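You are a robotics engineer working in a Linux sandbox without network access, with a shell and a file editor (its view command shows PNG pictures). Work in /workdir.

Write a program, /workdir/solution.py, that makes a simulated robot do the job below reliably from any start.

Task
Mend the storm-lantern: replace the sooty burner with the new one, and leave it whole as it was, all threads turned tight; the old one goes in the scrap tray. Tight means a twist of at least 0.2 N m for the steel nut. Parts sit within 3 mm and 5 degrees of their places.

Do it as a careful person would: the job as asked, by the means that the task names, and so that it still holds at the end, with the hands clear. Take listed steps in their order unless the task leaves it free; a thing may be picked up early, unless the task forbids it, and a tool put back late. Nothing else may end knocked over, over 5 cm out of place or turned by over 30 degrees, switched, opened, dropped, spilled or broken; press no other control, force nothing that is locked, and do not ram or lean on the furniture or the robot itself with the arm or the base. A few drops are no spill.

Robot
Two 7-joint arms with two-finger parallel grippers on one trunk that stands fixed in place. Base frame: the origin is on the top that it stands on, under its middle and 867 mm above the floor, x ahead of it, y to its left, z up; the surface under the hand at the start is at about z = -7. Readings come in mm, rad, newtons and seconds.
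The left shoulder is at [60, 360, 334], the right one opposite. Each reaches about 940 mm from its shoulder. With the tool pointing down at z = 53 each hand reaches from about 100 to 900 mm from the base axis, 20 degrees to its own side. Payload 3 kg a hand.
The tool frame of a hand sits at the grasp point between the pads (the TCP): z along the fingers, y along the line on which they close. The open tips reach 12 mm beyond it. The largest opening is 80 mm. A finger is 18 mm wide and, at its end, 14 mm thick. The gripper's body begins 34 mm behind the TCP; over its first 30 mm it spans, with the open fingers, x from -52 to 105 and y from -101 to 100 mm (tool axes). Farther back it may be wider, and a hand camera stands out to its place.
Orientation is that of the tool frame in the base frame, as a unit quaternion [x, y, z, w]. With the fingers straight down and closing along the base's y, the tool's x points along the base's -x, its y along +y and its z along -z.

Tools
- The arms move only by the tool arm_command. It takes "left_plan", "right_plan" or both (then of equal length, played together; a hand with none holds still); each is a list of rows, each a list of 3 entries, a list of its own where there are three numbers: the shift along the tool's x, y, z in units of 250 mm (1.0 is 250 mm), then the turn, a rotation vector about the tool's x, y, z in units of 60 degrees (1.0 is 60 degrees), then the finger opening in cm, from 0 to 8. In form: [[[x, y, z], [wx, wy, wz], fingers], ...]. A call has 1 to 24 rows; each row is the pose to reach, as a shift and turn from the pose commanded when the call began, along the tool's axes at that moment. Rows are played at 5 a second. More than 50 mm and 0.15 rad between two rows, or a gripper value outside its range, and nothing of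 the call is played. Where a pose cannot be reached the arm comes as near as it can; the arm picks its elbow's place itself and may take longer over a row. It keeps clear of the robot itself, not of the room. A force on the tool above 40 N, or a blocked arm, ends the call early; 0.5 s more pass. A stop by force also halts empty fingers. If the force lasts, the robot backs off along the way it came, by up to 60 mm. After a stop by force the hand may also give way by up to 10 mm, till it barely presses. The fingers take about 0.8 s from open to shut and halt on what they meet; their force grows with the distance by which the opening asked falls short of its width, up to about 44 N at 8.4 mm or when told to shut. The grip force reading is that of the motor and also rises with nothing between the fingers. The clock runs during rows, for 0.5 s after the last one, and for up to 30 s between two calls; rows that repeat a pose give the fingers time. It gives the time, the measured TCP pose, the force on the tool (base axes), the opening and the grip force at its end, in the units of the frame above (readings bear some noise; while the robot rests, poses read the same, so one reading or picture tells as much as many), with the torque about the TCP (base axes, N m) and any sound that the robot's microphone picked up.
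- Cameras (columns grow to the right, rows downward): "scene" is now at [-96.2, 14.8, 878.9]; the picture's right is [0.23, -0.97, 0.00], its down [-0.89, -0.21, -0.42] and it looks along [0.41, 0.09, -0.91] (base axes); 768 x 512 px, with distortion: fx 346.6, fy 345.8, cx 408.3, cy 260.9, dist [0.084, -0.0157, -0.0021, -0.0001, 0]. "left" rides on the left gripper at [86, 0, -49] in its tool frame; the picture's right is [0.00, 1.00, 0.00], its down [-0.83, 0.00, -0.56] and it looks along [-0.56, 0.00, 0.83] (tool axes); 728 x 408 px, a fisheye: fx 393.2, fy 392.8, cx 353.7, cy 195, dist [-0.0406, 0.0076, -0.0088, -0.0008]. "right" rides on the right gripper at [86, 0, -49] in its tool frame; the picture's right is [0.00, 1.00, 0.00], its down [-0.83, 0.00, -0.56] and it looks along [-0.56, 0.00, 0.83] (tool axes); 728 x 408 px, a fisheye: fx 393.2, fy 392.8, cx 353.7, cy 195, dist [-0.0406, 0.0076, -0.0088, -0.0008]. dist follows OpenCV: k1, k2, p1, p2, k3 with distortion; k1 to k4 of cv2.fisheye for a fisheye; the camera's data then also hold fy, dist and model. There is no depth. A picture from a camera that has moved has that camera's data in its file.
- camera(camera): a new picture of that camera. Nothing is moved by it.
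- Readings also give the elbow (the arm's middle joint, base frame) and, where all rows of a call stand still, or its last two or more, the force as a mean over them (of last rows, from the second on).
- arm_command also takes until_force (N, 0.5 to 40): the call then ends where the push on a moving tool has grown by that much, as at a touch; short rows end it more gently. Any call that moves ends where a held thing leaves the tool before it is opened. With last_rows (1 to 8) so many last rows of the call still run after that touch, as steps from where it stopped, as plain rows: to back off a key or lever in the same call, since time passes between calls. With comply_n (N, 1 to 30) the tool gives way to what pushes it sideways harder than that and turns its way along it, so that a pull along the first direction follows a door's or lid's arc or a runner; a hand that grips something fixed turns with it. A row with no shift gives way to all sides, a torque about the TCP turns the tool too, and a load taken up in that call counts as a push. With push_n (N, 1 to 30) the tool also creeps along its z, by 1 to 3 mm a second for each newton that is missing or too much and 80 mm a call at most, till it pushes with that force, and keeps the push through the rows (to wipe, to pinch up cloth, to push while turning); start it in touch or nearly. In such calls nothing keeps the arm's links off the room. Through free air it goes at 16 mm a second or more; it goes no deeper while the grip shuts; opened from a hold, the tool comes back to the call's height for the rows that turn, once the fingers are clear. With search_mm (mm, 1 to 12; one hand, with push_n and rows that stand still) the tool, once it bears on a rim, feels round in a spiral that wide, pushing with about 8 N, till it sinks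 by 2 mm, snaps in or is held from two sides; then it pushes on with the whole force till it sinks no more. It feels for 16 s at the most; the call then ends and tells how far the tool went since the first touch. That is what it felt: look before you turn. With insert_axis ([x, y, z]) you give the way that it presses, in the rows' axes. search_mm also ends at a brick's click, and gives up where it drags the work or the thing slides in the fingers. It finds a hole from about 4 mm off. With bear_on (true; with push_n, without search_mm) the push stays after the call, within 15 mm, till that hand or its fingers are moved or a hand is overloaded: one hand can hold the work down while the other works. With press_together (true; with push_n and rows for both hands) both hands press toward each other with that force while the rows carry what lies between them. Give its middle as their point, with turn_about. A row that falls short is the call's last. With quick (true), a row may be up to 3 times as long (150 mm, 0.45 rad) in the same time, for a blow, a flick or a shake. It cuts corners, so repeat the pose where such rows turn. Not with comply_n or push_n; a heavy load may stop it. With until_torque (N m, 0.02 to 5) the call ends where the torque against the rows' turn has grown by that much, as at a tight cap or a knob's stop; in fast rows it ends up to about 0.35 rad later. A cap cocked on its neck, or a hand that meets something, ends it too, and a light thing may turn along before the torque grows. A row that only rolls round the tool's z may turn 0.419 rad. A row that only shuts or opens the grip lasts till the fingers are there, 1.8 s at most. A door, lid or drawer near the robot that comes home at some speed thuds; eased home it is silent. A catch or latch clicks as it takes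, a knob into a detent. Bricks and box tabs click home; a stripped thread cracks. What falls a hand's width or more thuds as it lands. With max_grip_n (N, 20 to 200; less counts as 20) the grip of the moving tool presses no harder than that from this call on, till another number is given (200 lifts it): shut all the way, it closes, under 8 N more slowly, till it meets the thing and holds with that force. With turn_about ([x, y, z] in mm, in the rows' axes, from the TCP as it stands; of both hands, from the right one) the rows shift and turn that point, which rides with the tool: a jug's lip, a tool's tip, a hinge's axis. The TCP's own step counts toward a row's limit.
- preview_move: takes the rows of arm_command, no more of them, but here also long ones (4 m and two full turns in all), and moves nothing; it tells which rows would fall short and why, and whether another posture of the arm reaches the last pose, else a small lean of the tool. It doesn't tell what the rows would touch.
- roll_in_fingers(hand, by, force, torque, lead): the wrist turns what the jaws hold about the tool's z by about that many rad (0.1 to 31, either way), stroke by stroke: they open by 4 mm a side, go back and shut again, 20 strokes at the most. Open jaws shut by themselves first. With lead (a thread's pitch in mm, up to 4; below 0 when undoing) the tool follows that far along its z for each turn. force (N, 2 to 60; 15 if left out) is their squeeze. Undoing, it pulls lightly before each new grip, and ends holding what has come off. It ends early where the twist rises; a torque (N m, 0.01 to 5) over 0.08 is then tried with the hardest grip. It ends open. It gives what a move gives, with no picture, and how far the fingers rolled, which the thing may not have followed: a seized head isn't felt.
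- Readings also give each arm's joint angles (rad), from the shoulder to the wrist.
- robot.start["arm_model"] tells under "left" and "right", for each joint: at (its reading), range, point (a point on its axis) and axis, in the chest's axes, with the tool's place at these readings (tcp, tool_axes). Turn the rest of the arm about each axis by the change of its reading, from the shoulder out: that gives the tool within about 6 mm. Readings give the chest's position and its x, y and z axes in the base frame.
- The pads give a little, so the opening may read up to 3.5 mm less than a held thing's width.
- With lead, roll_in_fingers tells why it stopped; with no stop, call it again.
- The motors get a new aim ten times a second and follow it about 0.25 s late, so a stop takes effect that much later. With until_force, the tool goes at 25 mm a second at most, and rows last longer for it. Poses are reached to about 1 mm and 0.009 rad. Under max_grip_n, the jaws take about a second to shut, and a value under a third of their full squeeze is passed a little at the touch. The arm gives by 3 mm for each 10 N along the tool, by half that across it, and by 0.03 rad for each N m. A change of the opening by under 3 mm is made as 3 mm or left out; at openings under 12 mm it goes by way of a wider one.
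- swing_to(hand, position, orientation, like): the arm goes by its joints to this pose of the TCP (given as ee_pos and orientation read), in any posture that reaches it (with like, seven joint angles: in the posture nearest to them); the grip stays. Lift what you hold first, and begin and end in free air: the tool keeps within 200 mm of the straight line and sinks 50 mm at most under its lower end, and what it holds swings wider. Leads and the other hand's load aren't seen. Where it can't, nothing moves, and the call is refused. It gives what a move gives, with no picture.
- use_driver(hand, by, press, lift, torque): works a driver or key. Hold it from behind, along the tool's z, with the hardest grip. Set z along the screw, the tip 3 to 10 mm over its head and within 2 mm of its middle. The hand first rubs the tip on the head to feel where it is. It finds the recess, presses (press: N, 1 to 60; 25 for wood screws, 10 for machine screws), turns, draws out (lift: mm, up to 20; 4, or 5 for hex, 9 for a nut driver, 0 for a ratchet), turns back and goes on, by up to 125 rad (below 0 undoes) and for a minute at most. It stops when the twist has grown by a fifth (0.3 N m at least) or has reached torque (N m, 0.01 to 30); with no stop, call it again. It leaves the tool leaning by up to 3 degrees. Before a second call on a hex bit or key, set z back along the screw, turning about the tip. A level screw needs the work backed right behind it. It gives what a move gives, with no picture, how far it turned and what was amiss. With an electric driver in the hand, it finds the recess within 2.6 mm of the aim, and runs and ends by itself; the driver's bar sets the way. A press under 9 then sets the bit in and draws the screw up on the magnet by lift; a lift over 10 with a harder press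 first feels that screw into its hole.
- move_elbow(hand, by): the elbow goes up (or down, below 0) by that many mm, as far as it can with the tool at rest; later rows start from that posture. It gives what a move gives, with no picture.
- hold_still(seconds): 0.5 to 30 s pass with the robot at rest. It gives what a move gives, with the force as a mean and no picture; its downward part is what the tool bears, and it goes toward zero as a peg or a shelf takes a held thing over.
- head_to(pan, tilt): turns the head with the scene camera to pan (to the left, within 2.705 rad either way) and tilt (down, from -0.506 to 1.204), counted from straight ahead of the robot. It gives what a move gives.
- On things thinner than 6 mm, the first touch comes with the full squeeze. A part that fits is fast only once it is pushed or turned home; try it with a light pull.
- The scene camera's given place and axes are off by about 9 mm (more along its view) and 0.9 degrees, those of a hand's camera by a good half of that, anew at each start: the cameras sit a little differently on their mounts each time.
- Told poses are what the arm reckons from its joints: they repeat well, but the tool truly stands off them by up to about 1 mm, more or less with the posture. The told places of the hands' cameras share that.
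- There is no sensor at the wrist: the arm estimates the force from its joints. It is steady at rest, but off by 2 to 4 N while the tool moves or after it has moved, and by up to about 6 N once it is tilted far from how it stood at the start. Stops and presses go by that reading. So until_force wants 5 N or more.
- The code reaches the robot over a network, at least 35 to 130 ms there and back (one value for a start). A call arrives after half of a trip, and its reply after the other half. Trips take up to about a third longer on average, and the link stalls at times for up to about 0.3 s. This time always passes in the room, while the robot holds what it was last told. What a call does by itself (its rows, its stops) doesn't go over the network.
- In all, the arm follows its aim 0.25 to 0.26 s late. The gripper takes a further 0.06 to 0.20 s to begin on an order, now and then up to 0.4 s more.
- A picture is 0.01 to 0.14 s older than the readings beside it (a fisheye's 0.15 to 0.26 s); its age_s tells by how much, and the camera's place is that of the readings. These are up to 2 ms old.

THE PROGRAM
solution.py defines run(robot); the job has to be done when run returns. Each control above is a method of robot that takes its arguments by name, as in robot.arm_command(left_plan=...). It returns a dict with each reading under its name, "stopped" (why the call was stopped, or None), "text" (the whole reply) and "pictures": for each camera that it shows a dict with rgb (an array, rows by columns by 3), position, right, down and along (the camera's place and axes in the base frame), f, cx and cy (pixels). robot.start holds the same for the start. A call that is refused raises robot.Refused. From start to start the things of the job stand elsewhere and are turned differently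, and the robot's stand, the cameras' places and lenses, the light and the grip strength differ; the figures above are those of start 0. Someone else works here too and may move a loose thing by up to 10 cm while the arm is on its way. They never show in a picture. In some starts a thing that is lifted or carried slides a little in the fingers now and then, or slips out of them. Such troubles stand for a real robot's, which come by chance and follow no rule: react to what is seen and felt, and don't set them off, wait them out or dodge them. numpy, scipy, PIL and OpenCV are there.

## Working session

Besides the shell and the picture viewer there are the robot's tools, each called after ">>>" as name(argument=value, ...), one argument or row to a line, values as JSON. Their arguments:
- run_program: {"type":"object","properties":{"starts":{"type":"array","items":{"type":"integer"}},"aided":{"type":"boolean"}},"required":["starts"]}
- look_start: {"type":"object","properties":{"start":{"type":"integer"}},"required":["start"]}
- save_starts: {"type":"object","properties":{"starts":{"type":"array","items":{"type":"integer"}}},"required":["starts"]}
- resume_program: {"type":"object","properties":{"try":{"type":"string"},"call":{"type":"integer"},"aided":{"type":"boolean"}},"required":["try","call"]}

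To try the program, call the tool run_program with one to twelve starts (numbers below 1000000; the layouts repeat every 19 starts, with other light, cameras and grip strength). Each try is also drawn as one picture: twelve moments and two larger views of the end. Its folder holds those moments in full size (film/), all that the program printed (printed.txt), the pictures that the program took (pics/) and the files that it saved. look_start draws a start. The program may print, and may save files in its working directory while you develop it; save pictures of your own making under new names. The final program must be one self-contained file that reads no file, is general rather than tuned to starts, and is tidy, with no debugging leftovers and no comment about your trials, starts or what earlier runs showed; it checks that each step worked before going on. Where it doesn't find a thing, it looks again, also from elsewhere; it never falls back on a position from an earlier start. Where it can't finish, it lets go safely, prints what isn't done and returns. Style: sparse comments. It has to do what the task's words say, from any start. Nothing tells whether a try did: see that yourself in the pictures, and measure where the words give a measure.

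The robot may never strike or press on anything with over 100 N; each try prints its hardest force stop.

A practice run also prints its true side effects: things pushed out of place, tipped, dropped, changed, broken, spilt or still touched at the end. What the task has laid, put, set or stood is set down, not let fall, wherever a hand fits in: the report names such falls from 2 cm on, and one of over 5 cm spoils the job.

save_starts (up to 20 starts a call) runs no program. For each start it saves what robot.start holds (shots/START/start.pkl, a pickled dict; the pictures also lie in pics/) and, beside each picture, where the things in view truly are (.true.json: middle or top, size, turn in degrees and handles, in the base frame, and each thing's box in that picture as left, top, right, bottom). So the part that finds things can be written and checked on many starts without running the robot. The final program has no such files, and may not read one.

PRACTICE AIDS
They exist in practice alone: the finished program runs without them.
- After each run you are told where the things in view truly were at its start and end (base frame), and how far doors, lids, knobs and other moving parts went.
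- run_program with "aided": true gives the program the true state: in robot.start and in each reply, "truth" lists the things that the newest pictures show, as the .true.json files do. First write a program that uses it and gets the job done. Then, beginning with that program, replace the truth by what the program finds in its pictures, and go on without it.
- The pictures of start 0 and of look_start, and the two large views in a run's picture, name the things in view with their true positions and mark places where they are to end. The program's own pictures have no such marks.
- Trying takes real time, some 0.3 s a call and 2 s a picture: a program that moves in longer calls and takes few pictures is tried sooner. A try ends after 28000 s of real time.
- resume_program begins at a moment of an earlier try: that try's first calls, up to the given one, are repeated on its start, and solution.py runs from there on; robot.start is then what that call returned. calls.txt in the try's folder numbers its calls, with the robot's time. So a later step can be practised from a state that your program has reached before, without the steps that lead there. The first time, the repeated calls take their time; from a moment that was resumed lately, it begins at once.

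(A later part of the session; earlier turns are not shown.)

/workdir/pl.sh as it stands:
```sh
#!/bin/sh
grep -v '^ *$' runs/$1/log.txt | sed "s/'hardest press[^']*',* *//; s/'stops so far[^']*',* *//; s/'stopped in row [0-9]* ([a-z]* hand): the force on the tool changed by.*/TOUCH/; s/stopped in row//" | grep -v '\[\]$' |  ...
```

>>> run_program(
  starts=[59,63,58,65,69,70,71,74,76,79],
  aided=true,
)

```text
start 59: the program ran to its end; ended at 1273 s after 807 calls; force stops 0; side effects: none; picture: runs/027_start59/film.png
truly, at the start (base frame, mm): red lantern tank middle [234.0, -165.0, 98.0], turned -130.0 degrees; new burner middle [218.0, 16.0, 28.0], turned 145.0 degrees; glass chimney middle [234.0, -165.0, 109.0], turned -130.0 degrees; red lantern hood middle [234.0, -165.0, 178.0], turned -130.0 degrees; steel nut middle [270.0, -123.0, 178.0], turned -130.0 degrees; steel nut middle [199.0, -208.0, 178.0], turned -130.0 degrees; sooty burner middle [234.0, -165.0, 67.0], turned -130.0 degrees; scrap top [276.0, -361.0, 9.0], turned -88.0 degrees; nut cracker lever middle [675.0, 0.0, 202.0], turned to -75.0 degrees (shut -75.0, open 4.0); filter tap middle [613.0, -557.0, 183.0], turned to 0.0 degrees (shut 0.0, open 90.0); filter top middle [753.0, -546.0, 346.0], turned -86.0 degrees; soda maker head middle [751.0, -326.0, 322.0], turned to 80.0 degrees (shut 0.0, open 80.0); pressing cup middle [671.0, 270.0, 198.0], slid to 82.0 (shut 0.0, open 82.0); water jug middle [432.0, -660.0, 71.0], turned 64.0 degrees; soda bottle middle [577.0, -218.0, 96.0], turned -86.0 degrees; filter crock middle [730.0, -548.0, 216.0], turned -86.0 degrees
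truly, at the end (base frame, mm): red lantern tank middle [237.0, -165.0, 98.0], turned -132.0 degrees; new burner middle [237.0, -164.0, 67.0], turned 164.0 degrees; glass chimney middle [238.0, -165.0, 109.0], turned -110.0 degrees; red lantern hood middle [239.0, -165.0, 178.0], turned -132.0 degrees; steel nut middle [274.0, -124.0, 178.0], turned 12.0 degrees; steel nut middle [200.0, -206.0, 178.0], turned -62.0 degrees; sooty burner middle [277.0, -362.0, 32.0], turned -95.0 degrees; scrap top [277.0, -361.0, 9.0], turned -88.0 degrees; wind-up lamp switch middle [578.0, -740.0, 129.0], turned to -11.0 degrees (shut -11.0, open 11.0); water jug middle [432.0, -660.0, 71.0], turned 64.0 degrees; filter tap middle [613.0, -557.0, 183.0], turned to 0.0 degrees (shut 0.0, open 90.0); wind-up lamp middle [579.0, -770.0, 61.0], turned -86.0 degrees
truly, parts that move: nut cracker lever turns from -75 (shut) to 4 (open) degrees: -75 at the start, -75 to -75 on the way, -75 at the end; filter tap turns from 0 (shut) to 90 (open) degrees: 0 at the start, 0 to 0 on the way, 0 at the end; soda maker head turns from 0 (shut) to 80 (open) degrees: 80 at the start, 80 to 80 on the way, 80 at the end; pressing cup slides from 0 (shut) to 82 (open) mm: 82 at the start, 82 to 82 on the way, 82 at the end; wind-up lamp switch turns from -11 (shut) to 11 (open) degrees: -11 at the start, -11 to -11 on the way, -11 at the end

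start 63: the program ran to its end; ended at 1189 s after 735 calls; force stops 0; side effects: none; picture: runs/027_start63/film.png
truly, at the start (base frame, mm): red lantern tank middle [292.0, -80.0, 95.0], turned -91.0 degrees; new burner middle [214.0, 108.0, 26.0], turned 67.0 degrees; glass chimney middle [292.0, -80.0, 107.0], turned -91.0 degrees; red lantern hood middle [292.0, -80.0, 175.0], turned -91.0 degrees; steel nut middle [293.0, -25.0, 175.0], turned -91.0 degrees; steel nut middle [291.0, -135.0, 175.0], turned -91.0 degrees; sooty burner middle [292.0, -80.0, 64.0], turned -91.0 degrees; scrap top [363.0, -280.0, 7.0], turned -80.0 degrees; nut cracker lever middle [655.0, 83.0, 200.0], turned to -75.0 degrees (shut -75.0, open 4.0); filter tap middle [652.0, -476.0, 181.0], turned to 0.0 degrees (shut 0.0, open 90.0); soda maker head middle [765.0, -232.0, 320.0], turned to 80.0 degrees (shut 0.0, open 80.0); mug middle [504.0, -409.0, 40.0], turned -60.0 degrees; scrap tray middle [363.0, -280.0, 14.0], turned -80.0 degrees; soda bottle middle [581.0, -144.0, 94.0], turned -80.0 degrees; pressing cup middle [622.0, 352.0, 195.0], slid to 82.0 (shut 0.0, open 82.0); filter top middle [790.0, -451.0, 344.0], turned -80.0 degrees
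truly, at the end (base frame, mm): red lantern tank middle [287.0, -80.0, 95.0], turned -95.0 degrees; new burner middle [286.0, -80.0, 64.0], turned 80.0 degrees; glass chimney middle [286.0, -81.0, 107.0], turned -165.0 degrees; red lantern hood middle [287.0, -81.0, 175.0], turned -95.0 degrees; steel nut middle [291.0, -25.0, 175.0], turned -10.0 degrees; steel nut middle [282.0, -135.0, 175.0], turned -61.0 degrees; sooty burner middle [363.0, -282.0, 30.0], turned -43.0 degrees; scrap top [363.0, -280.0, 7.0], turned -80.0 degrees; wind-up lamp switch middle [636.0, -662.0, 126.0], turned to -11.0 degrees (shut -11.0, open 11.0); water jug middle [483.0, -598.0, 69.0], turned 70.0 degrees; coffee bean jar middle [371.0, 641.0, 44.0], turned -80.0 degrees
truly, parts that move: nut cracker lever turns from -75 (shut) to 4 (open) degrees: -75 at the start, -75 to -75 on the way, -75 at the end; filter tap turns from 0 (shut) to 90 (open) degrees: 0 at the start, 0 to 0 on the way, 0 at the end; soda maker head turns from 0 (shut) to 80 (open) degrees: 80 at the start, 80 to 80 on the way, 80 at the end; pressing cup slides from 0 (shut) to 82 (open) mm: 82 at the start, 82 to 82 on the way, 82 at the end; gas button slides from 0 (shut) to 5 (open) mm: -0 at the start, -0 to -0 on the way, -0 at the end; wind-up lamp switch turns from -11 (shut) to 11 (open) degrees: -11 at the start, -11 to -11 on the way, -11 at the end

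start 58: the program ran to its end; ended at 1354 s after 824 calls; force stops 0; side effects: none; picture: runs/027_start58/film.png
truly, at the start (base frame, mm): red lantern tank middle [248.0, -30.0, 98.0], turned -102.0 degrees; new burner middle [302.0, 185.0, 28.0], turned -39.0 degrees; glass chimney middle [248.0, -30.0, 109.0], turned -102.0 degrees; red lantern hood middle [248.0, -30.0, 178.0], turned -102.0 degrees; steel nut middle [259.0, 24.0, 178.0], turned -102.0 degrees; steel nut middle [237.0, -84.0, 178.0], turned -102.0 degrees; sooty burner middle [248.0, -30.0, 67.0], turned -102.0 degrees; scrap top [240.0, -207.0, 9.0], turned -110.0 degrees; nut cracker lever middle [660.0, 17.0, 202.0], turned to -75.0 degrees (shut -75.0, open 4.0); pressing cup middle [647.0, 287.0, 198.0], slid to 82.0 (shut 0.0, open 82.0); soda maker head middle [746.0, -306.0, 322.0], turned to 80.0 degrees (shut 0.0, open 80.0); filter tap middle [615.0, -541.0, 183.0], turned to 0.0 degrees (shut 0.0, open 90.0); filter top middle [754.0, -526.0, 346.0], turned -84.0 degrees; tumbler middle [601.0, 151.0, 39.0], turned -84.0 degrees; gas button middle [801.0, -300.0, 330.0], slid to -0.0 (shut 0.0, open 5.0); mug middle [472.0, -463.0, 42.0], turned -64.0 degrees
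truly, at the end (base frame, mm): red lantern tank middle [250.0, -31.0, 98.0], turned -104.0 degrees; new burner middle [250.0, -32.0, 67.0], turned -4.0 degrees; glass chimney middle [250.0, -31.0, 109.0], turned 76.0 degrees; red lantern hood middle [251.0, -32.0, 178.0], turned -104.0 degrees; steel nut middle [263.0, 22.0, 178.0], turned 73.0 degrees; steel nut middle [237.0, -85.0, 178.0], turned 13.0 degrees; sooty burner middle [240.0, -206.0, 32.0], turned -14.0 degrees; scrap top [240.0, -208.0, 9.0], turned -110.0 degrees; wind-up lamp switch middle [585.0, -725.0, 129.0], turned to -11.0 degrees (shut -11.0, open 11.0); water jug middle [438.0, -650.0, 71.0], turned 66.0 degrees; filter tap middle [615.0, -541.0, 183.0], turned to 0.0 degrees (shut 0.0, open 90.0); coffee bean jar middle [418.0, 594.0, 46.0], turned -84.0 degrees; wind-up lamp middle [588.0, -755.0, 61.0], turned -84.0 degrees
truly, parts that move: nut cracker lever turns from -75 (shut) to 4 (open) degrees: -75 at the start, -75 to -75 on the way, -75 at the end; pressing cup slides from 0 (shut) to 82 (open) mm: 82 at the start, 82 to 82 on the way, 82 at the end; soda maker head turns from 0 (shut) to 80 (open) degrees: 80 at the start, 80 to 80 on the way, 80 at the end; filter tap turns from 0 (shut) to 90 (open) degrees: 0 at the start, 0 to 0 on the way, 0 at the end; gas button slides from 0 (shut) to 5 (open) mm: -0 at the start, -0 to -0 on the way, -0 at the end; wind-up lamp switch turns from -11 (shut) to 11 (open) degrees: -11 at the start, -11 to -11 on the way, -11 at the end

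start 65: the program ran to its end; ended at 355 s after 189 calls; force stops 0; side effects: none; picture: runs/027_start65/film.png
truly, at the start (base frame, mm): red lantern tank middle [276.0, 38.0, 93.0], turned -91.0 degrees; new burner middle [171.0, 290.0, 23.0], turned 152.0 degrees; glass chimney middle [276.0, 38.0, 104.0], turned -91.0 degrees; red lantern hood middle [276.0, 38.0, 173.0], turned -91.0 degrees; steel nut middle [276.0, 93.0, 173.0], turned -91.0 degrees; steel nut middle [275.0, -17.0, 173.0], turned -91.0 degrees; sooty burner middle [276.0, 38.0, 62.0], turned -91.0 degrees; scrap top [331.0, -131.0, 4.0], turned -83.0 degrees; nut cracker lever middle [645.0, 214.0, 197.0], turned to -75.0 degrees (shut -75.0, open 4.0); soda maker head middle [735.0, -108.0, 317.0], turned to 80.0 degrees (shut 0.0, open 80.0); filter top middle [747.0, -328.0, 341.0], turned -83.0 degrees; filter tap middle [608.0, -345.0, 178.0], turned to 0.0 degrees (shut 0.0, open 90.0); gas button middle [790.0, -101.0, 325.0], slid to -0.0 (shut 0.0, open 5.0); pressing cup middle [628.0, 484.0, 193.0], slid to 82.0 (shut 0.0, open 82.0); filter crock middle [724.0, -331.0, 211.0], turned -83.0 degrees; mug middle [464.0, -268.0, 37.0], turned -63.0 degrees
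truly, at the end (base frame, mm): red lantern tank middle [276.0, 38.0, 93.0], turned -91.0 degrees; new burner middle [92.0, 268.0, 8.0], turned -45.0 degrees; glass chimney middle [276.0, 38.0, 104.0], turned -91.0 degrees; red lantern hood middle [276.0, 38.0, 173.0], turned -91.0 degrees; steel nut middle [276.0, 93.0, 173.0], turned -91.0 degrees; steel nut middle [275.0, -17.0, 173.0], turned -91.0 degrees; sooty burner middle [276.0, 38.0, 62.0], turned -91.0 degrees; scrap top [331.0, -131.0, 4.0], turned -83.0 degrees; coffee bean jar middle [395.0, 788.0, 41.0], turned -83.0 degrees; coffee caddy middle [277.0, 683.0, 33.0], turned -83.0 degrees
truly, parts that move: nut cracker lever turns from -75 (shut) to 4 (open) degrees: -75 at the start, -75 to -75 on the way, -75 at the end; soda maker head turns from 0 (shut) to 80 (open) degrees: 80 at the start, 80 to 80 on the way, 80 at the end; filter tap turns from 0 (shut) to 90 (open) degrees: 0 at the start, 0 to 0 on the way, 0 at the end; gas button slides from 0 (shut) to 5 (open) mm: -0 at the start, -0 to -0 on the way, -0 at the end; pressing cup slides from 0 (shut) to 82 (open) mm: 82 at the start, 82 to 82 on the way, 82 at the end; wind-up lamp switch turns from -11 (shut) to 11 (open) degrees: -11 at the start, -11 to -11 on the way, -11 at the end; lamp crank turns from 0 (shut) to 360 (open) degrees: -0 at the start, -0 to -0 on the way, -0 at the end

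start 69: the program ran to its end; ended at 1322 s after 807 calls; force stops 0; side effects: none; picture: runs/027_start69/film.png
truly, at the start (base frame, mm): red lantern tank middle [237.0, -95.0, 96.0], turned -56.0 degrees; new burner middle [188.0, 38.0, 26.0], turned 54.0 degrees; glass chimney middle [237.0, -95.0, 107.0], turned -56.0 degrees; red lantern hood middle [237.0, -95.0, 176.0], turned -56.0 degrees; steel nut middle [206.0, -49.0, 176.0], turned -56.0 degrees; steel nut middle [267.0, -141.0, 176.0], turned -56.0 degrees; sooty burner middle [237.0, -95.0, 65.0], turned -56.0 degrees; scrap top [289.0, -254.0, 7.0], turned 78.0 degrees; nut cracker lever middle [680.0, -25.0, 201.0], turned to -75.0 degrees (shut -75.0, open 4.0); filter tap middle [677.0, -585.0, 182.0], turned to 0.0 degrees (shut 0.0, open 90.0); soda bottle middle [606.0, -252.0, 94.0], turned -80.0 degrees; mug middle [529.0, -517.0, 40.0], turned -60.0 degrees; pressing cup middle [646.0, 243.0, 196.0], slid to 82.0 (shut 0.0, open 82.0); soda maker head middle [790.0, -340.0, 320.0], turned to 80.0 degrees (shut 0.0, open 80.0); pecan middle [598.0, -127.0, 5.0], turned 0.0 degrees; nut cracker middle [627.0, -35.0, 32.0], turned -80.0 degrees
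truly, at the end (base frame, mm): red lantern tank middle [238.0, -97.0, 96.0], turned -57.0 degrees; new burner middle [237.0, -97.0, 65.0], turned -147.0 degrees; glass chimney middle [238.0, -98.0, 107.0], turned -37.0 degrees; red lantern hood middle [238.0, -97.0, 176.0], turned -57.0 degrees; steel nut middle [208.0, -51.0, 176.0], turned -57.0 degrees; steel nut middle [268.0, -143.0, 176.0], turned -99.0 degrees; sooty burner middle [289.0, -253.0, 30.0], turned -5.0 degrees; scrap top [289.0, -254.0, 7.0], turned 78.0 degrees; water jug middle [509.0, -707.0, 69.0], turned 70.0 degrees; wind-up lamp switch middle [662.0, -771.0, 127.0], turned to -11.0 degrees (shut -11.0, open 11.0); filter tap middle [677.0, -585.0, 182.0], turned to 0.0 degrees (shut 0.0, open 90.0)
truly, parts that move: nut cracker lever turns from -75 (shut) to 4 (open) degrees: -75 at the start, -75 to -75 on the way, -75 at the end; filter tap turns from 0 (shut) to 90 (open) degrees: 0 at the start, 0 to 0 on the way, 0 at the end; pressing cup slides from 0 (shut) to 82 (open) mm: 82 at the start, 82 to 82 on the way, 82 at the end; soda maker head turns from 0 (shut) to 80 (open) degrees: 80 at the start, 80 to 80 on the way, 80 at the end; wind-up lamp switch turns from -11 (shut) to 11 (open) degrees: -11 at the start, -11 to -11 on the way, -11 at the end

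start 70: the program ran to its end; ended at 1346 s after 844 calls; force stops 0; side effects: none; picture: runs/027_start70/film.png
truly, at the start (base frame, mm): red lantern tank middle [226.0, -2.0, 96.0], turned -88.0 degrees; new burner middle [170.0, 165.0, 26.0], turned 41.0 degrees; glass chimney middle [226.0, -2.0, 107.0], turned -88.0 degrees; red lantern hood middle [226.0, -2.0, 176.0], turned -88.0 degrees; steel nut middle [224.0, 53.0, 176.0], turned -88.0 degrees; steel nut middle [228.0, -57.0, 176.0], turned -88.0 degrees; sooty burner middle [226.0, -2.0, 65.0], turned -88.0 degrees; scrap top [270.0, -246.0, 7.0], turned -88.0 degrees; soda maker head middle [704.0, -265.0, 320.0], turned to 80.0 degrees (shut 0.0, open 80.0); nut cracker lever middle [648.0, 65.0, 201.0], turned to -75.0 degrees (shut -75.0, open 4.0); filter top middle [692.0, -485.0, 344.0], turned -89.0 degrees; filter tap middle [552.0, -487.0, 182.0], turned to 0.0 degrees (shut 0.0, open 90.0); gas button middle [759.0, -264.0, 329.0], slid to -0.0 (shut 0.0, open 5.0); pressing cup middle [661.0, 335.0, 196.0], slid to 82.0 (shut 0.0, open 82.0); filter crock middle [670.0, -485.0, 214.0], turned -89.0 degrees; soda maker middle [696.0, -265.0, 159.0], turned -89.0 degrees
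truly, at the end (base frame, mm): red lantern tank middle [202.0, -3.0, 96.0], turned -111.0 degrees; new burner middle [203.0, -4.0, 65.0], turned -70.0 degrees; glass chimney middle [202.0, -3.0, 107.0], turned 85.0 degrees; red lantern hood middle [202.0, -3.0, 176.0], turned -111.0 degrees; steel nut middle [222.0, 48.0, 176.0], turned -58.0 degrees; steel nut middle [182.0, -54.0, 176.0], turned -100.0 degrees; sooty burner middle [269.0, -246.0, 30.0], turned -62.0 degrees; scrap top [270.0, -245.0, 7.0], turned -88.0 degrees; wind-up lamp switch middle [506.0, -668.0, 127.0], turned to -11.0 degrees (shut -11.0, open 11.0); wind-up lamp middle [505.0, -698.0, 59.0], turned -89.0 degrees; filter tap middle [552.0, -487.0, 182.0], turned to 0.0 degrees (shut 0.0, open 90.0); lamp crank middle [507.0, -804.0, 43.0], turned to -0.0 degrees (shut 0.0, open 360.0); water jug middle [366.0, -579.0, 69.0], turned 61.0 degrees; coffee bean jar middle [461.0, 662.0, 44.0], turned -89.0 degrees; filter top middle [692.0, -485.0, 344.0], turned -89.0 degrees
truly, parts that move: soda maker head turns from 0 (shut) to 80 (open) degrees: 80 at the start, 80 to 80 on the way, 80 at the end; nut cracker lever turns from -75 (shut) to 4 (open) degrees: -75 at the start, -75 to -75 on the way, -75 at the end; filter tap turns from 0 (shut) to 90 (open) degrees: 0 at the start, 0 to 0 on the way, 0 at the end; gas button slides from 0 (shut) to 5 (open) mm: -0 at the start, -0 to -0 on the way, -0 at the end; pressing cup slides from 0 (shut) to 82 (open) mm: 82 at the start, 82 to 82 on the way, 82 at the end; wind-up lamp switch turns from -11 (shut) to 11 (open) degrees: -11 at the start, -11 to -11 on the way, -11 at the end; lamp crank turns from 0 (shut) to 360 (open) degrees: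 -0 at the start, -0 to -0 on the way, -0 at the end

start 71: the program ran to its end; ended at 1558 s after 912 calls; force stops 0; side effects: none; picture: runs/027_start71/film.png
truly, at the start (base frame, mm): red lantern tank middle [243.0, -84.0, 101.0], turned -82.0 degrees; new burner middle [266.0, 148.0, 31.0], turned -173.0 degrees; glass chimney middle [243.0, -84.0, 112.0], turned -82.0 degrees; red lantern hood middle [243.0, -84.0, 181.0], turned -82.0 degrees; steel nut middle [235.0, -30.0, 181.0], turned -82.0 degrees; steel nut middle [250.0, -139.0, 181.0], turned -82.0 degrees; sooty burner middle [243.0, -84.0, 70.0], turned -82.0 degrees; scrap top [256.0, -256.0, 12.0], turned -91.0 degrees; nut cracker lever middle [651.0, -53.0, 205.0], turned to -75.0 degrees (shut -75.0, open 4.0); filter tap middle [596.0, -610.0, 186.0], turned to 0.0 degrees (shut 0.0, open 90.0); pressing cup middle [643.0, 217.0, 201.0], slid to 82.0 (shut 0.0, open 82.0); soda maker head middle [731.0, -377.0, 325.0], turned to 80.0 degrees (shut 0.0, open 80.0); filter top middle [735.0, -598.0, 349.0], turned -85.0 degrees; mug middle [454.0, -529.0, 45.0], turned -65.0 degrees; filter crock middle [712.0, -600.0, 219.0], turned -85.0 degrees; soda bottle middle [556.0, -272.0, 99.0], turned -85.0 degrees
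truly, at the end (base frame, mm): red lantern tank middle [245.0, -82.0, 101.0], turned -85.0 degrees; new burner middle [246.0, -83.0, 70.0], turned 92.0 degrees; glass chimney middle [247.0, -82.0, 112.0], turned -83.0 degrees; red lantern hood middle [246.0, -83.0, 181.0], turned -85.0 degrees; steel nut middle [241.0, -28.0, 181.0], turned -79.0 degrees; steel nut middle [250.0, -137.0, 181.0], turned 34.0 degrees; sooty burner middle [258.0, -256.0, 35.0], turned 6.0 degrees; scrap top [257.0, -256.0, 12.0], turned -91.0 degrees; wind-up lamp switch middle [562.0, -794.0, 132.0], turned to -11.0 degrees (shut -11.0, open 11.0); filter tap middle [596.0, -610.0, 186.0], turned to 0.0 degrees (shut 0.0, open 90.0); water jug middle [416.0, -716.0, 74.0], turned 65.0 degrees; filter top middle [735.0, -598.0, 349.0], turned -85.0 degrees; wind-up lamp middle [564.0, -824.0, 64.0], turned -85.0 degrees
truly, parts that move: nut cracker lever turns from -75 (shut) to 4 (open) degrees: -75 at the start, -75 to -75 on the way, -75 at the end; filter tap turns from 0 (shut) to 90 (open) degrees: 0 at the start, 0 to 0 on the way, 0 at the end; pressing cup slides from 0 (shut) to 82 (open) mm: 82 at the start, 82 to 82 on the way, 82 at the end; soda maker head turns from 0 (shut) to 80 (open) degrees: 80 at the start, 80 to 80 on the way, 80 at the end; gas button slides from 0 (shut) to 5 (open) mm: -0 at the start, -0 to -0 on the way, -0 at the end; wind-up lamp switch turns from -11 (shut) to 11 (open) degrees: -11 at the start, -11 to -11 on the way, -11 at the end

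start 74: the program ran to its end; ended at 1350 s after 821 calls; force stops 0; side effects: none; picture: runs/027_start74/film.png
truly, at the start (base frame, mm): red lantern tank middle [250.0, 7.0, 93.0], turned -67.0 degrees; new burner middle [220.0, 317.0, 23.0], turned 8.0 degrees; glass chimney middle [250.0, 7.0, 104.0], turned -67.0 degrees; red lantern hood middle [250.0, 7.0, 173.0], turned -67.0 degrees; steel nut middle [228.0, 58.0, 173.0], turned -67.0 degrees; steel nut middle [271.0, -43.0, 173.0], turned -67.0 degrees; sooty burner middle [250.0, 7.0, 62.0], turned -67.0 degrees; scrap top [323.0, -217.0, 4.0], turned -81.0 degrees; nut cracker lever middle [639.0, 138.0, 198.0], turned to -75.0 degrees (shut -75.0, open 4.0); soda maker head middle [740.0, -180.0, 317.0], turned to 80.0 degrees (shut 0.0, open 80.0); filter tap middle [621.0, -422.0, 179.0], turned to 0.0 degrees (shut 0.0, open 90.0); filter top middle [759.0, -400.0, 341.0], turned -81.0 degrees; gas button middle [795.0, -172.0, 326.0], slid to -0.0 (shut 0.0, open 5.0); pressing cup middle [613.0, 407.0, 193.0], slid to 82.0 (shut 0.0, open 82.0); filter crock middle [737.0, -404.0, 211.0], turned -81.0 degrees; mug middle [474.0, -350.0, 37.0], turned -61.0 degrees
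truly, at the end (base frame, mm): red lantern tank middle [250.0, 9.0, 93.0], turned -71.0 degrees; new burner middle [250.0, 9.0, 62.0], turned -45.0 degrees; glass chimney middle [250.0, 8.0, 104.0], turned -147.0 degrees; red lantern hood middle [250.0, 9.0, 173.0], turned -71.0 degrees; steel nut middle [232.0, 61.0, 173.0], turned -94.0 degrees; steel nut middle [268.0, -43.0, 173.0], turned -25.0 degrees; sooty burner middle [323.0, -216.0, 27.0], turned -46.0 degrees; scrap top [323.0, -216.0, 4.0], turned -81.0 degrees; coffee bean jar middle [370.0, 703.0, 41.0], turned -81.0 degrees; wind-up lamp switch middle [600.0, -607.0, 124.0], turned to -11.0 degrees (shut -11.0, open 11.0)
truly, parts that move: nut cracker lever turns from -75 (shut) to 4 (open) degrees: -75 at the start, -75 to -75 on the way, -75 at the end; soda maker head turns from 0 (shut) to 80 (open) degrees: 80 at the start, 80 to 80 on the way, 80 at the end; filter tap turns from 0 (shut) to 90 (open) degrees: 0 at the start, 0 to 0 on the way, 0 at the end; gas button slides from 0 (shut) to 5 (open) mm: -0 at the start, -0 to -0 on the way, -0 at the end; pressing cup slides from 0 (shut) to 82 (open) mm: 82 at the start, 82 to 82 on the way, 82 at the end; wind-up lamp switch turns from -11 (shut) to 11 (open) degrees: -11 at the start, -11 to -11 on the way, -11 at the end

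start 76: the program ran to its end; ended at 1339 s after 862 calls; force stops 0; side effects: none; picture: runs/027_start76/film.png
truly, at the start (base frame, mm): red lantern tank middle [242.0, 142.0, 100.0], turned -102.0 degrees; new burner middle [333.0, 411.0, 30.0], turned -168.0 degrees; glass chimney middle [242.0, 142.0, 111.0], turned -102.0 degrees; red lantern hood middle [242.0, 142.0, 180.0], turned -102.0 degrees; steel nut middle [253.0, 196.0, 180.0], turned -102.0 degrees; steel nut middle [230.0, 88.0, 180.0], turned -102.0 degrees; sooty burner middle [242.0, 142.0, 69.0], turned -102.0 degrees; scrap top [226.0, -105.0, 11.0], turned -102.0 degrees; soda maker head middle [711.0, -162.0, 324.0], turned to 80.0 degrees (shut 0.0, open 80.0); nut cracker lever middle [696.0, 171.0, 204.0], turned to -75.0 degrees (shut -75.0, open 4.0); pressing cup middle [742.0, 438.0, 200.0], slid to 82.0 (shut 0.0, open 82.0); orange half middle [496.0, 526.0, 29.0], turned -96.0 degrees; soda bottle middle [560.0, -25.0, 98.0], turned -96.0 degrees; orange half middle [557.0, 481.0, 29.0], turned -96.0 degrees; orange half middle [565.0, 556.0, 29.0], turned -96.0 degrees; round serving board middle [540.0, 521.0, 4.0], turned -96.0 degrees
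truly, at the end (base frame, mm): red lantern tank middle [228.0, 143.0, 100.0], turned -115.0 degrees; new burner middle [228.0, 143.0, 69.0], turned 96.0 degrees; glass chimney middle [229.0, 143.0, 111.0], turned -117.0 degrees; red lantern hood middle [229.0, 143.0, 180.0], turned -116.0 degrees; steel nut middle [252.0, 193.0, 180.0], turned 50.0 degrees; steel nut middle [205.0, 93.0, 180.0], turned -41.0 degrees; sooty burner middle [227.0, -107.0, 34.0], turned 32.0 degrees; scrap top [229.0, -105.0, 11.0], turned -102.0 degrees; wind-up lamp switch middle [463.0, -537.0, 131.0], turned to -11.0 degrees (shut -11.0, open 11.0); lamp crank middle [448.0, -673.0, 47.0], turned to -0.0 degrees (shut 0.0, open 360.0); coffee caddy middle [445.0, 712.0, 41.0], turned -96.0 degrees
truly, parts that move: soda maker head turns from 0 (shut) to 80 (open) degrees: 80 at the start, 80 to 80 on the way, 80 at the end; nut cracker lever turns from -75 (shut) to 4 (open) degrees: -75 at the start, -75 to -75 on the way, -75 at the end; pressing cup slides from 0 (shut) to 82 (open) mm: 82 at the start, 82 to 82 on the way, 82 at the end; wind-up lamp switch turns from -11 (shut) to 11 (open) degrees: -11 at the start, -11 to -11 on the way, -11 at the end; lamp crank turns from 0 (shut) to 360 (open) degrees: -0 at the start, -0 to -0 on the way, -0 at the end; filter tap turns from 0 (shut) to 90 (open) degrees: 0 at the start, 0 to 0 on the way, 0 at the end

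start 79: the program ran to its end; ended at 1476 s after 901 calls; force stops 0; side effects: none; picture: runs/027_start79/film.png
truly, at the start (base frame, mm): red lantern tank middle [273.0, 106.0, 97.0], turned -105.0 degrees; new burner middle [243.0, 343.0, 28.0], turned -178.0 degrees; glass chimney middle [273.0, 106.0, 109.0], turned -105.0 degrees; red lantern hood middle [273.0, 106.0, 177.0], turned -105.0 degrees; steel nut middle [287.0, 159.0, 177.0], turned -105.0 degrees; steel nut middle [259.0, 53.0, 177.0], turned -105.0 degrees; sooty burner middle [273.0, 106.0, 66.0], turned -105.0 degrees; scrap top [289.0, -153.0, 9.0], turned -94.0 degrees; pressing cup middle [703.0, 398.0, 197.0], slid to 82.0 (shut 0.0, open 82.0); soda maker head middle [710.0, -203.0, 322.0], turned to 80.0 degrees (shut 0.0, open 80.0); gas button middle [765.0, -205.0, 330.0], slid to -0.0 (shut 0.0, open 5.0); nut cracker lever middle [674.0, 129.0, 202.0], turned to -75.0 degrees (shut -75.0, open 4.0); soda bottle middle [551.0, -75.0, 96.0], turned -93.0 degrees; orange half middle [516.0, 429.0, 26.0], turned -93.0 degrees; orange half middle [452.0, 470.0, 26.0], turned -93.0 degrees; orange half middle [519.0, 505.0, 26.0], turned -93.0 degrees
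truly, at the end (base frame, mm): red lantern tank middle [272.0, 106.0, 97.0], turned -107.0 degrees; new burner middle [273.0, 105.0, 66.0], turned 44.0 degrees; glass chimney middle [272.0, 107.0, 109.0], turned -115.0 degrees; red lantern hood middle [273.0, 106.0, 177.0], turned -107.0 degrees; steel nut middle [288.0, 159.0, 177.0], turned 39.0 degrees; steel nut middle [257.0, 53.0, 177.0], turned -51.0 degrees; sooty burner middle [289.0, -156.0, 32.0], turned -130.0 degrees; scrap top [289.0, -153.0, 9.0], turned -94.0 degrees; wind-up lamp switch middle [488.0, -593.0, 128.0], turned to -11.0 degrees (shut -11.0, open 11.0); lamp crank middle [481.0, -729.0, 45.0], turned to -0.0 degrees (shut 0.0, open 360.0); coffee caddy middle [389.0, 653.0, 38.0], turned -93.0 degrees; wind-up lamp middle [486.0, -623.0, 61.0], turned -93.0 degrees; coffee bean jar middle [523.0, 737.0, 46.0], turned -93.0 degrees
truly, parts that move: pressing cup slides from 0 (shut) to 82 (open) mm: 82 at the start, 82 to 82 on the way, 82 at the end; soda maker head turns from 0 (shut) to 80 (open) degrees: 80 at the start, 80 to 80 on the way, 80 at the end; gas button slides from 0 (shut) to 5 (open) mm: -0 at the start, -0 to -0 on the way, -0 at the end; nut cracker lever turns from -75 (shut) to 4 (open) degrees: -75 at the start, -75 to -75 on the way, -75 at the end; wind-up lamp switch turns from -11 (shut) to 11 (open) degrees: -11 at the start, -11 to -11 on the way, -11 at the end; filter tap turns from 0 (shut) to 90 (open) degrees: 0 at the start, 0 to 0 on the way, 0 at the end; lamp crank turns from 0 (shut) to 360 (open) degrees: -0 at the start, -0 to -0 on the way, -0 at the end
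```

```bash
cd /workdir; for d in runs/027_*; do r=${d#runs/}; echo "== $r"; ./pl.sh $r 130 | grep -E 'FAULTS|DROP|Trying|Stopped|leant|blocked|Traceback|Error|REFUSED|FISH|located.*nut' | uniq | head -16; done
```

```text
== 027_start58
 303.7 FAULTS ['nut-', 'nut+', 'nut-']
 310.0 DROP nut [305.4 -79.1 245.5]
Trying again: the nut left the fingers
 396.2 located #210 nut [311 -94 12] err [0.5 1. 0.1] s0.60
 534.0 DROP nut [359.5 -240.1 225.5]
Trying again: the nut left the fingers
 549.4 located #298 nut [368 -242 3] err [0.2 -0.3 -0.4] s0.60
Trying again: no hand can get at the nut
 672.8 DROP nut [317.7 -103.6 120.7]
Trying again: the nut left the fingers
 690.8 located #385 nut [317 -105 12] err [0.1 0.2 -0.5] s0.62
== 027_start59
 297.5 FAULTS ['nut-', 'nut+', 'new+']
 307.8 DROP nut [244.5 -52.1 225.5]
Trying again: the nut left the fingers
 330.3 located #181 nut [246 -56 13] err [0.3 -0.5 -1.1] s0.75
 581.9 DROP nut [243.3 -52.6 97.6]
Trying again: the nut left the fingers
 600.2 located #341 nut [243 -54 13] err [1.1 0.1 -1.6] s0.75
 674.6 DROP new burner [218.9 15.6 155.5]
Trying again: the new burner left the fingers
== 027_start63
 189.8 FAULTS ['nut-', 'nut+', 'nut-']
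 743.5 DROP nut [260.4 240. 161.8]
Trying again: the nut left the fingers
 759.1 located #440 nut [261 242 10] err [0.2 0.1 -0.6] s0.60
== 027_start65
 192.8 FAULTS ['nut-', 'nut+', 'nut+']
Trying again: the new burner left the fingers
Stopped: the new burner was not found. Not done: get the new burner ready; undo a nut and set it aside; undo a nut and set it asid
== 027_start69
 176.0 FAULTS ['nut-', 'nut+', 'nut-']
Trying again: the hood left the fingers
 837.0 DROP nut [260.3 200. 70.3]
Trying again: the nut left the fingers
 855.5 located #489 nut [259 198 2] err [1.2 -0.1 -1.2] s0.59
Trying again: the hand met something
== 027_start70
 202.7 FAULTS ['nut-', 'nut+', 'nut+']
 782.1 DROP nut [260.1 259.6 168.9]
Trying again: the nut left the fingers
 795.6 located #457 nut [260 260 11] err [-0.9 -0.5 -2.2] s0.71
 812.5 DROP nut [260.2 259.9 75.1]
Trying again: the nut left the fingers
 826.0 located #478 nut [260 259 11] err [-0.5 -0.2 -1.7] s0.72
Trying again: the lantern is not where it was
== 027_start71
 307.5 FAULTS ['nut-', 'nut+', 'new+']
 666.7 DROP new burner [266. 148.3 186.6]
Trying again: the new burner left the fingers
Trying again: the hand met something
 761.6 FISH #411 new burner [327 199 16] err [-8. 2.7 -1.2] tilt 90/92
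1007.2 DROP nut [200.6 79.5 52.6]
Trying again: the nut left the fingers
1029.1 located #563 nut [201 80 16] err [-0.4 0.4 -1.1] s0.53
== 027_start74
 191.9 FAULTS ['nut-', 'nut+', 'new+']
 193.4 DROP new burner [232.1 303.6 122.3]
Trying again: the new burner left the fingers
 855.7 DROP nut [320.3 -139.9 160.6]
Trying again: the nut left the fingers
 883.9 located #508 nut [321 -141 8] err [0.3 1. -0.] s0.73
== 027_start76
 209.3 FAULTS ['nut-', 'nut+', 'nut+']
 798.1 DROP nut [181. -20.6 178.3]
Trying again: the nut left the fingers
 815.0 located #504 nut [178 -19 15] err [-0.3 0.9 -3.5] s0.55
 831.8 DROP nut [178.7 -18.6 138.1]
Trying again: the nut left the fingers
 851.9 located #526 nut [178 -18 15] err [-0.4 1.4 -2.5] s0.55
== 027_start79
 209.4 FAULTS ['nut-', 'nut+', 'nut-']
 845.5 DROP nut [320.1 -59.9 68.]
Trying again: the nut left the fingers
 857.8 located #515 nut [320 -61 12] err [0.1 0.7 -1.8] s0.58
Trying again: the nut is not where it was
 979.0 located #571 nut [284 10 12] err [0.4 -0.3 -0.1] s0.66
```

```bash
cd /workdir && ./pl.sh 027_start65 170 | sed -n '22,50p'; echo; ./pl.sh 027_start70 150 | tail -42
```

```text
 169.6 located #86 scrap tray [331 -131 11] err [-0.1 -1. 0.3] yaw -83 e0.1 s0.62
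 169.6 find #86 4 s0.55 burner stand at [277.5 310.8 7.8] y0.0 t0
 169.6 DONE #86 get_bearings [] real 253
 169.6 DONE #86 allot [] real 281
 187.9 watch #91 l new burner [171 290 23] err [-0.4 0.4 -0.6] s0.73
 192.8 grip #94 l [170.9 290.3 19.2] off [0.3 -0.1 -0.2] yaw -24 lean 50 w 33.8 gf 30.6 f [-0.2 2.3 1.2] elb 608 new burner [171 290 23] err [-0.4 0.4 -0.6]
 192.8 FAULTS ['nut-', 'nut+', 'nut+']
 197.1 #96 left [187.6 283.3 138.9] f [0.7, 3.6, -2.1] [' 4 (left hand): the held thing left the tool; the commanded pose is now the measured one']
Trying again: the new burner left the fingers
 207.9 swing l [0.5 -0.5 -1.2 1.9 -0.4 1.4 0.1] [380 769 449] 
 219.9 swing r [1.3 0.1 0. 2. 0.3 0.8 -1.] [209 244 336] 
 221.3 find #108 1 s0.00 new burner [92 268 8] err [86.4 11. 133.7] tilt 0/90
 231.7 swing r [-0.2 -0.5 -0.1 2.3 -0.2 1.8 -0.3] [344 -479 419] 
 237.9 swing r [0.5 -0.5 -1.2 1.9 -0.4 1.4 0.1] [380 -769 450] 
 243.4 swing l [-0.2 -0.5 -0.1 2.3 -0.2 1.8 -0.2] [343 480 419] 
 247.2 find #128 4 s0.00 new burner [92 268 8] err [86.4 11. 133.7] tilt 0/90
 257.1 swing l [0.5 -0.5 -1.2 1.9 -0.4 1.4 0.1] [381 769 449] 
 269.0 swing r [1.2 0.1 0. 2. 0.3 0.9 -1.] [201 240 357] 
 270.6 find #137 1 s0.00 new burner [92 268 8] err [73.3 6.8 133.8] tilt 0/90
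 280.6 swing r [0.1 -0.4 -0.1 2.2 -0.2 1.8 -0.4] [394 -409 419] 
 286.9 swing r [0.5 -0.5 -1.2 1.9 -0.4 1.4 0.1] [380 -769 450] 
 292.2 swing l [0.2 -0.3 -0.6 2. -0.1 1.8 0.1] [394 550 420] 
 294.0 swing l [-0.4 -0.2 -0.1 2. -0. 1.8 -0.1] [393 550 419] 
 297.8 find #158 4 s0.00 new burner [92 268 8] err [73.3 6.8 133.8] tilt 0/90
 307.9 swing l [0.5 -0.5 -1.2 1.9 -0.4 1.4 0.1] [380 769 450] 
 320.2 swing r [1.2 0.2 0. 1.9 0.4 1. -1.4] [199 246 337] 
 321.6 find #167 1 s0.00 new burner [92 268 8] err [81.3 4.8 133.5] tilt 0/90
 333.1 swing r [-0.4 -0.2 -0.1 2. -0. 1.8 -0.] [394 -549 419] 
 339.1 swing r [0.5 -0.5 -1.2 1.9 -0.4 1.4 0.1] [379 -769 449] 

1225.8 turn -8 w 25.6 tz -0.04 [(96, -89), (176, -29), (176, -78)]
1227.7 turn -8 w 25.6 tz 0.29 [(96, -89), (176, -30), (176, -78)]
1229.6 turn -8 w 26.1 tz 0.3 [(96, -89), (176, -31), (176, -78)]
1234.2 watch #763 r lantern [225 -4 96] err [-0.2 -0.6 -0.9] yaw -89 e-0.3 s0.63 | nut [224 51 176] err [0.2 -0.5 -1.] s0.65 rel [55.1 -0. 180.5]
1238.9 watch #766 r lantern [225 -4 96] err [-0.2 -0.9 -0.8] yaw -89 e-0.0 s0.65 | nut [224 51 176] err [-0.4 -0.5 -1.2] s0.65 rel [55.4 0.2 180.3]
1245.7 grip #771 r [223.1 50.7 182.7] off [-0.5 0.2 -0.1] yaw 146 lean 0 w 26.3 gf 40.1 f [0.1 -2.3 1.] elb 654 nut [224 51 176] err [-0.4 -0.5 -1.2]
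1248.0 turn -8 w 25.7 tz 0.1 [(96, -89), (176, -31), (176, -78)]
1249.9 turn -8 w 25.7 tz 0.52 [(96, -89), (176, -31), (176, -78)]
1251.8 turn -8 w 26.3 tz 0.34 [(96, -89), (176, -32), (176, -79)]
1253.7 turn -8 w 26.3 tz 0.28 [(96, -89), (176, -32), (176, -79)]
1255.6 turn -8 w 25.7 tz 0.02 [(96, -89), (176, -32), (176, -79)]
1257.5 turn -8 w 25.7 tz 0.61 [(96, -90), (176, -33), (176, -79)]
1259.3 turn -8 w 26.1 tz 0.35 [(96, -92), (176, -35), (176, -81)]
1261.2 turn -8 w 26.3 tz 0.21 [(96, -92), (176, -36), (176, -81)]
1263.1 turn -8 w 25.9 tz 0.06 [(96, -92), (176, -37), (176, -81)]
1264.9 turn -8 w 25.7 tz 0.34 [(96, -92), (176, -37), (176, -81)]
1266.7 turn -8 w 25.7 tz 0.16 [(96, -100), (176, -45), (176, -89)]
1269.2 turn -8 w 25.7 tz 0.54 [(96, -106), (176, -52), (176, -95)]
1274.7 find #799 1 s0.30 lantern [207 -4 96] err [13.5 -2.3 -0.6] yaw -106 e13.8
1274.7 watch #799 r lantern [207 -4 96] err [14.5 -2.3 -0.6] yaw -106 e15.0 s0.28 | nut [222 49 176] err [0.3 0.2 -1.] s0.63 rel [55.4 0.2 180.3]
Trying again: the lantern is not where it was
1283.1 find #803 1 s0.72 lantern [207 -4 96] err [-0.3 -0.1 -1.2] yaw -106 e-0.1
1283.1 located #803 lantern [207 -4 96] err [-0.3 -0.1 -1.2] yaw -106 e-0.1 s0.72
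1288.6 watch #806 r lantern [207 -4 96] err [-0.1 -0.5 -0.9] yaw -106 e0.0 s0.65 | nut [222 49 176] err [-0.3 -0.1 -1.7] s0.68 rel [55.4 0.5 179.9]
1294.5 grip #810 r [221.7 49. 182.] off [-0. 0.1 -0.3] yaw 129 lean 0 w 26.3 gf 40.0 f [0. -1.9 -0.8] elb 655 nut [222 49 176] err [-0.3 -0.1 -1.7]
1296.9 turn -8 w 26.1 tz -0.01 [(96, -106), (176, -52), (176, -95)]
1298.8 turn -8 w 25.7 tz 0.18 [(96, -106), (176, -52), (176, -95)]
1300.7 turn -8 w 25.9 tz 0.29 [(96, -106), (176, -53), (176, -95)]
1302.5 turn -8 w 26.3 tz 0.38 [(96, -106), (176, -53), (176, -95)]
1304.4 turn -8 w 25.9 tz 0.17 [(96, -106), (176, -53), (176, -95)]
1306.2 turn -8 w 25.7 tz 0.37 [(96, -107), (176, -53), (176, -96)]
1308.0 turn -8 w 25.7 tz 0.28 [(96, -111), (176, -58), (176, -100)]
1312.8 watch #828 r lantern [202 -3 96] err [-0.3 0.3 -0.5] yaw -111 e-0.5 s0.62 | nut [222 48 176] err [-0.4 0.5 -1.3] s0.64 rel [55. 0.2 179.9]
1312.8 DONE #828 tighten ['nut'] real 2047
1321.9 swing r [0.5 -0.5 -1.2 1.9 -0.4 1.4 0.1] [380 -769 450] 
1332.2 swing l [1.3 -0.4 -0.1 2.6 -0.1 0.9 -1.9] [202 -2 288] 
1333.7 review #839 new burner [203 -4 65] err [-0.9 -0.7 -1.3] s0.45
1333.7 DONE #839 new [] real 2064
1333.7 review #840 new burner [203 -4 65] err [-1.1 0.1 -1.4] s0.44
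1333.7 DONE #840 new [] real 2067
1333.7 DONE #840 scrap [] real 2067
1345.6 swing l [0.5 -0.5 -1.2 1.9 -0.4 1.5 0.1] [380 770 450] 
```

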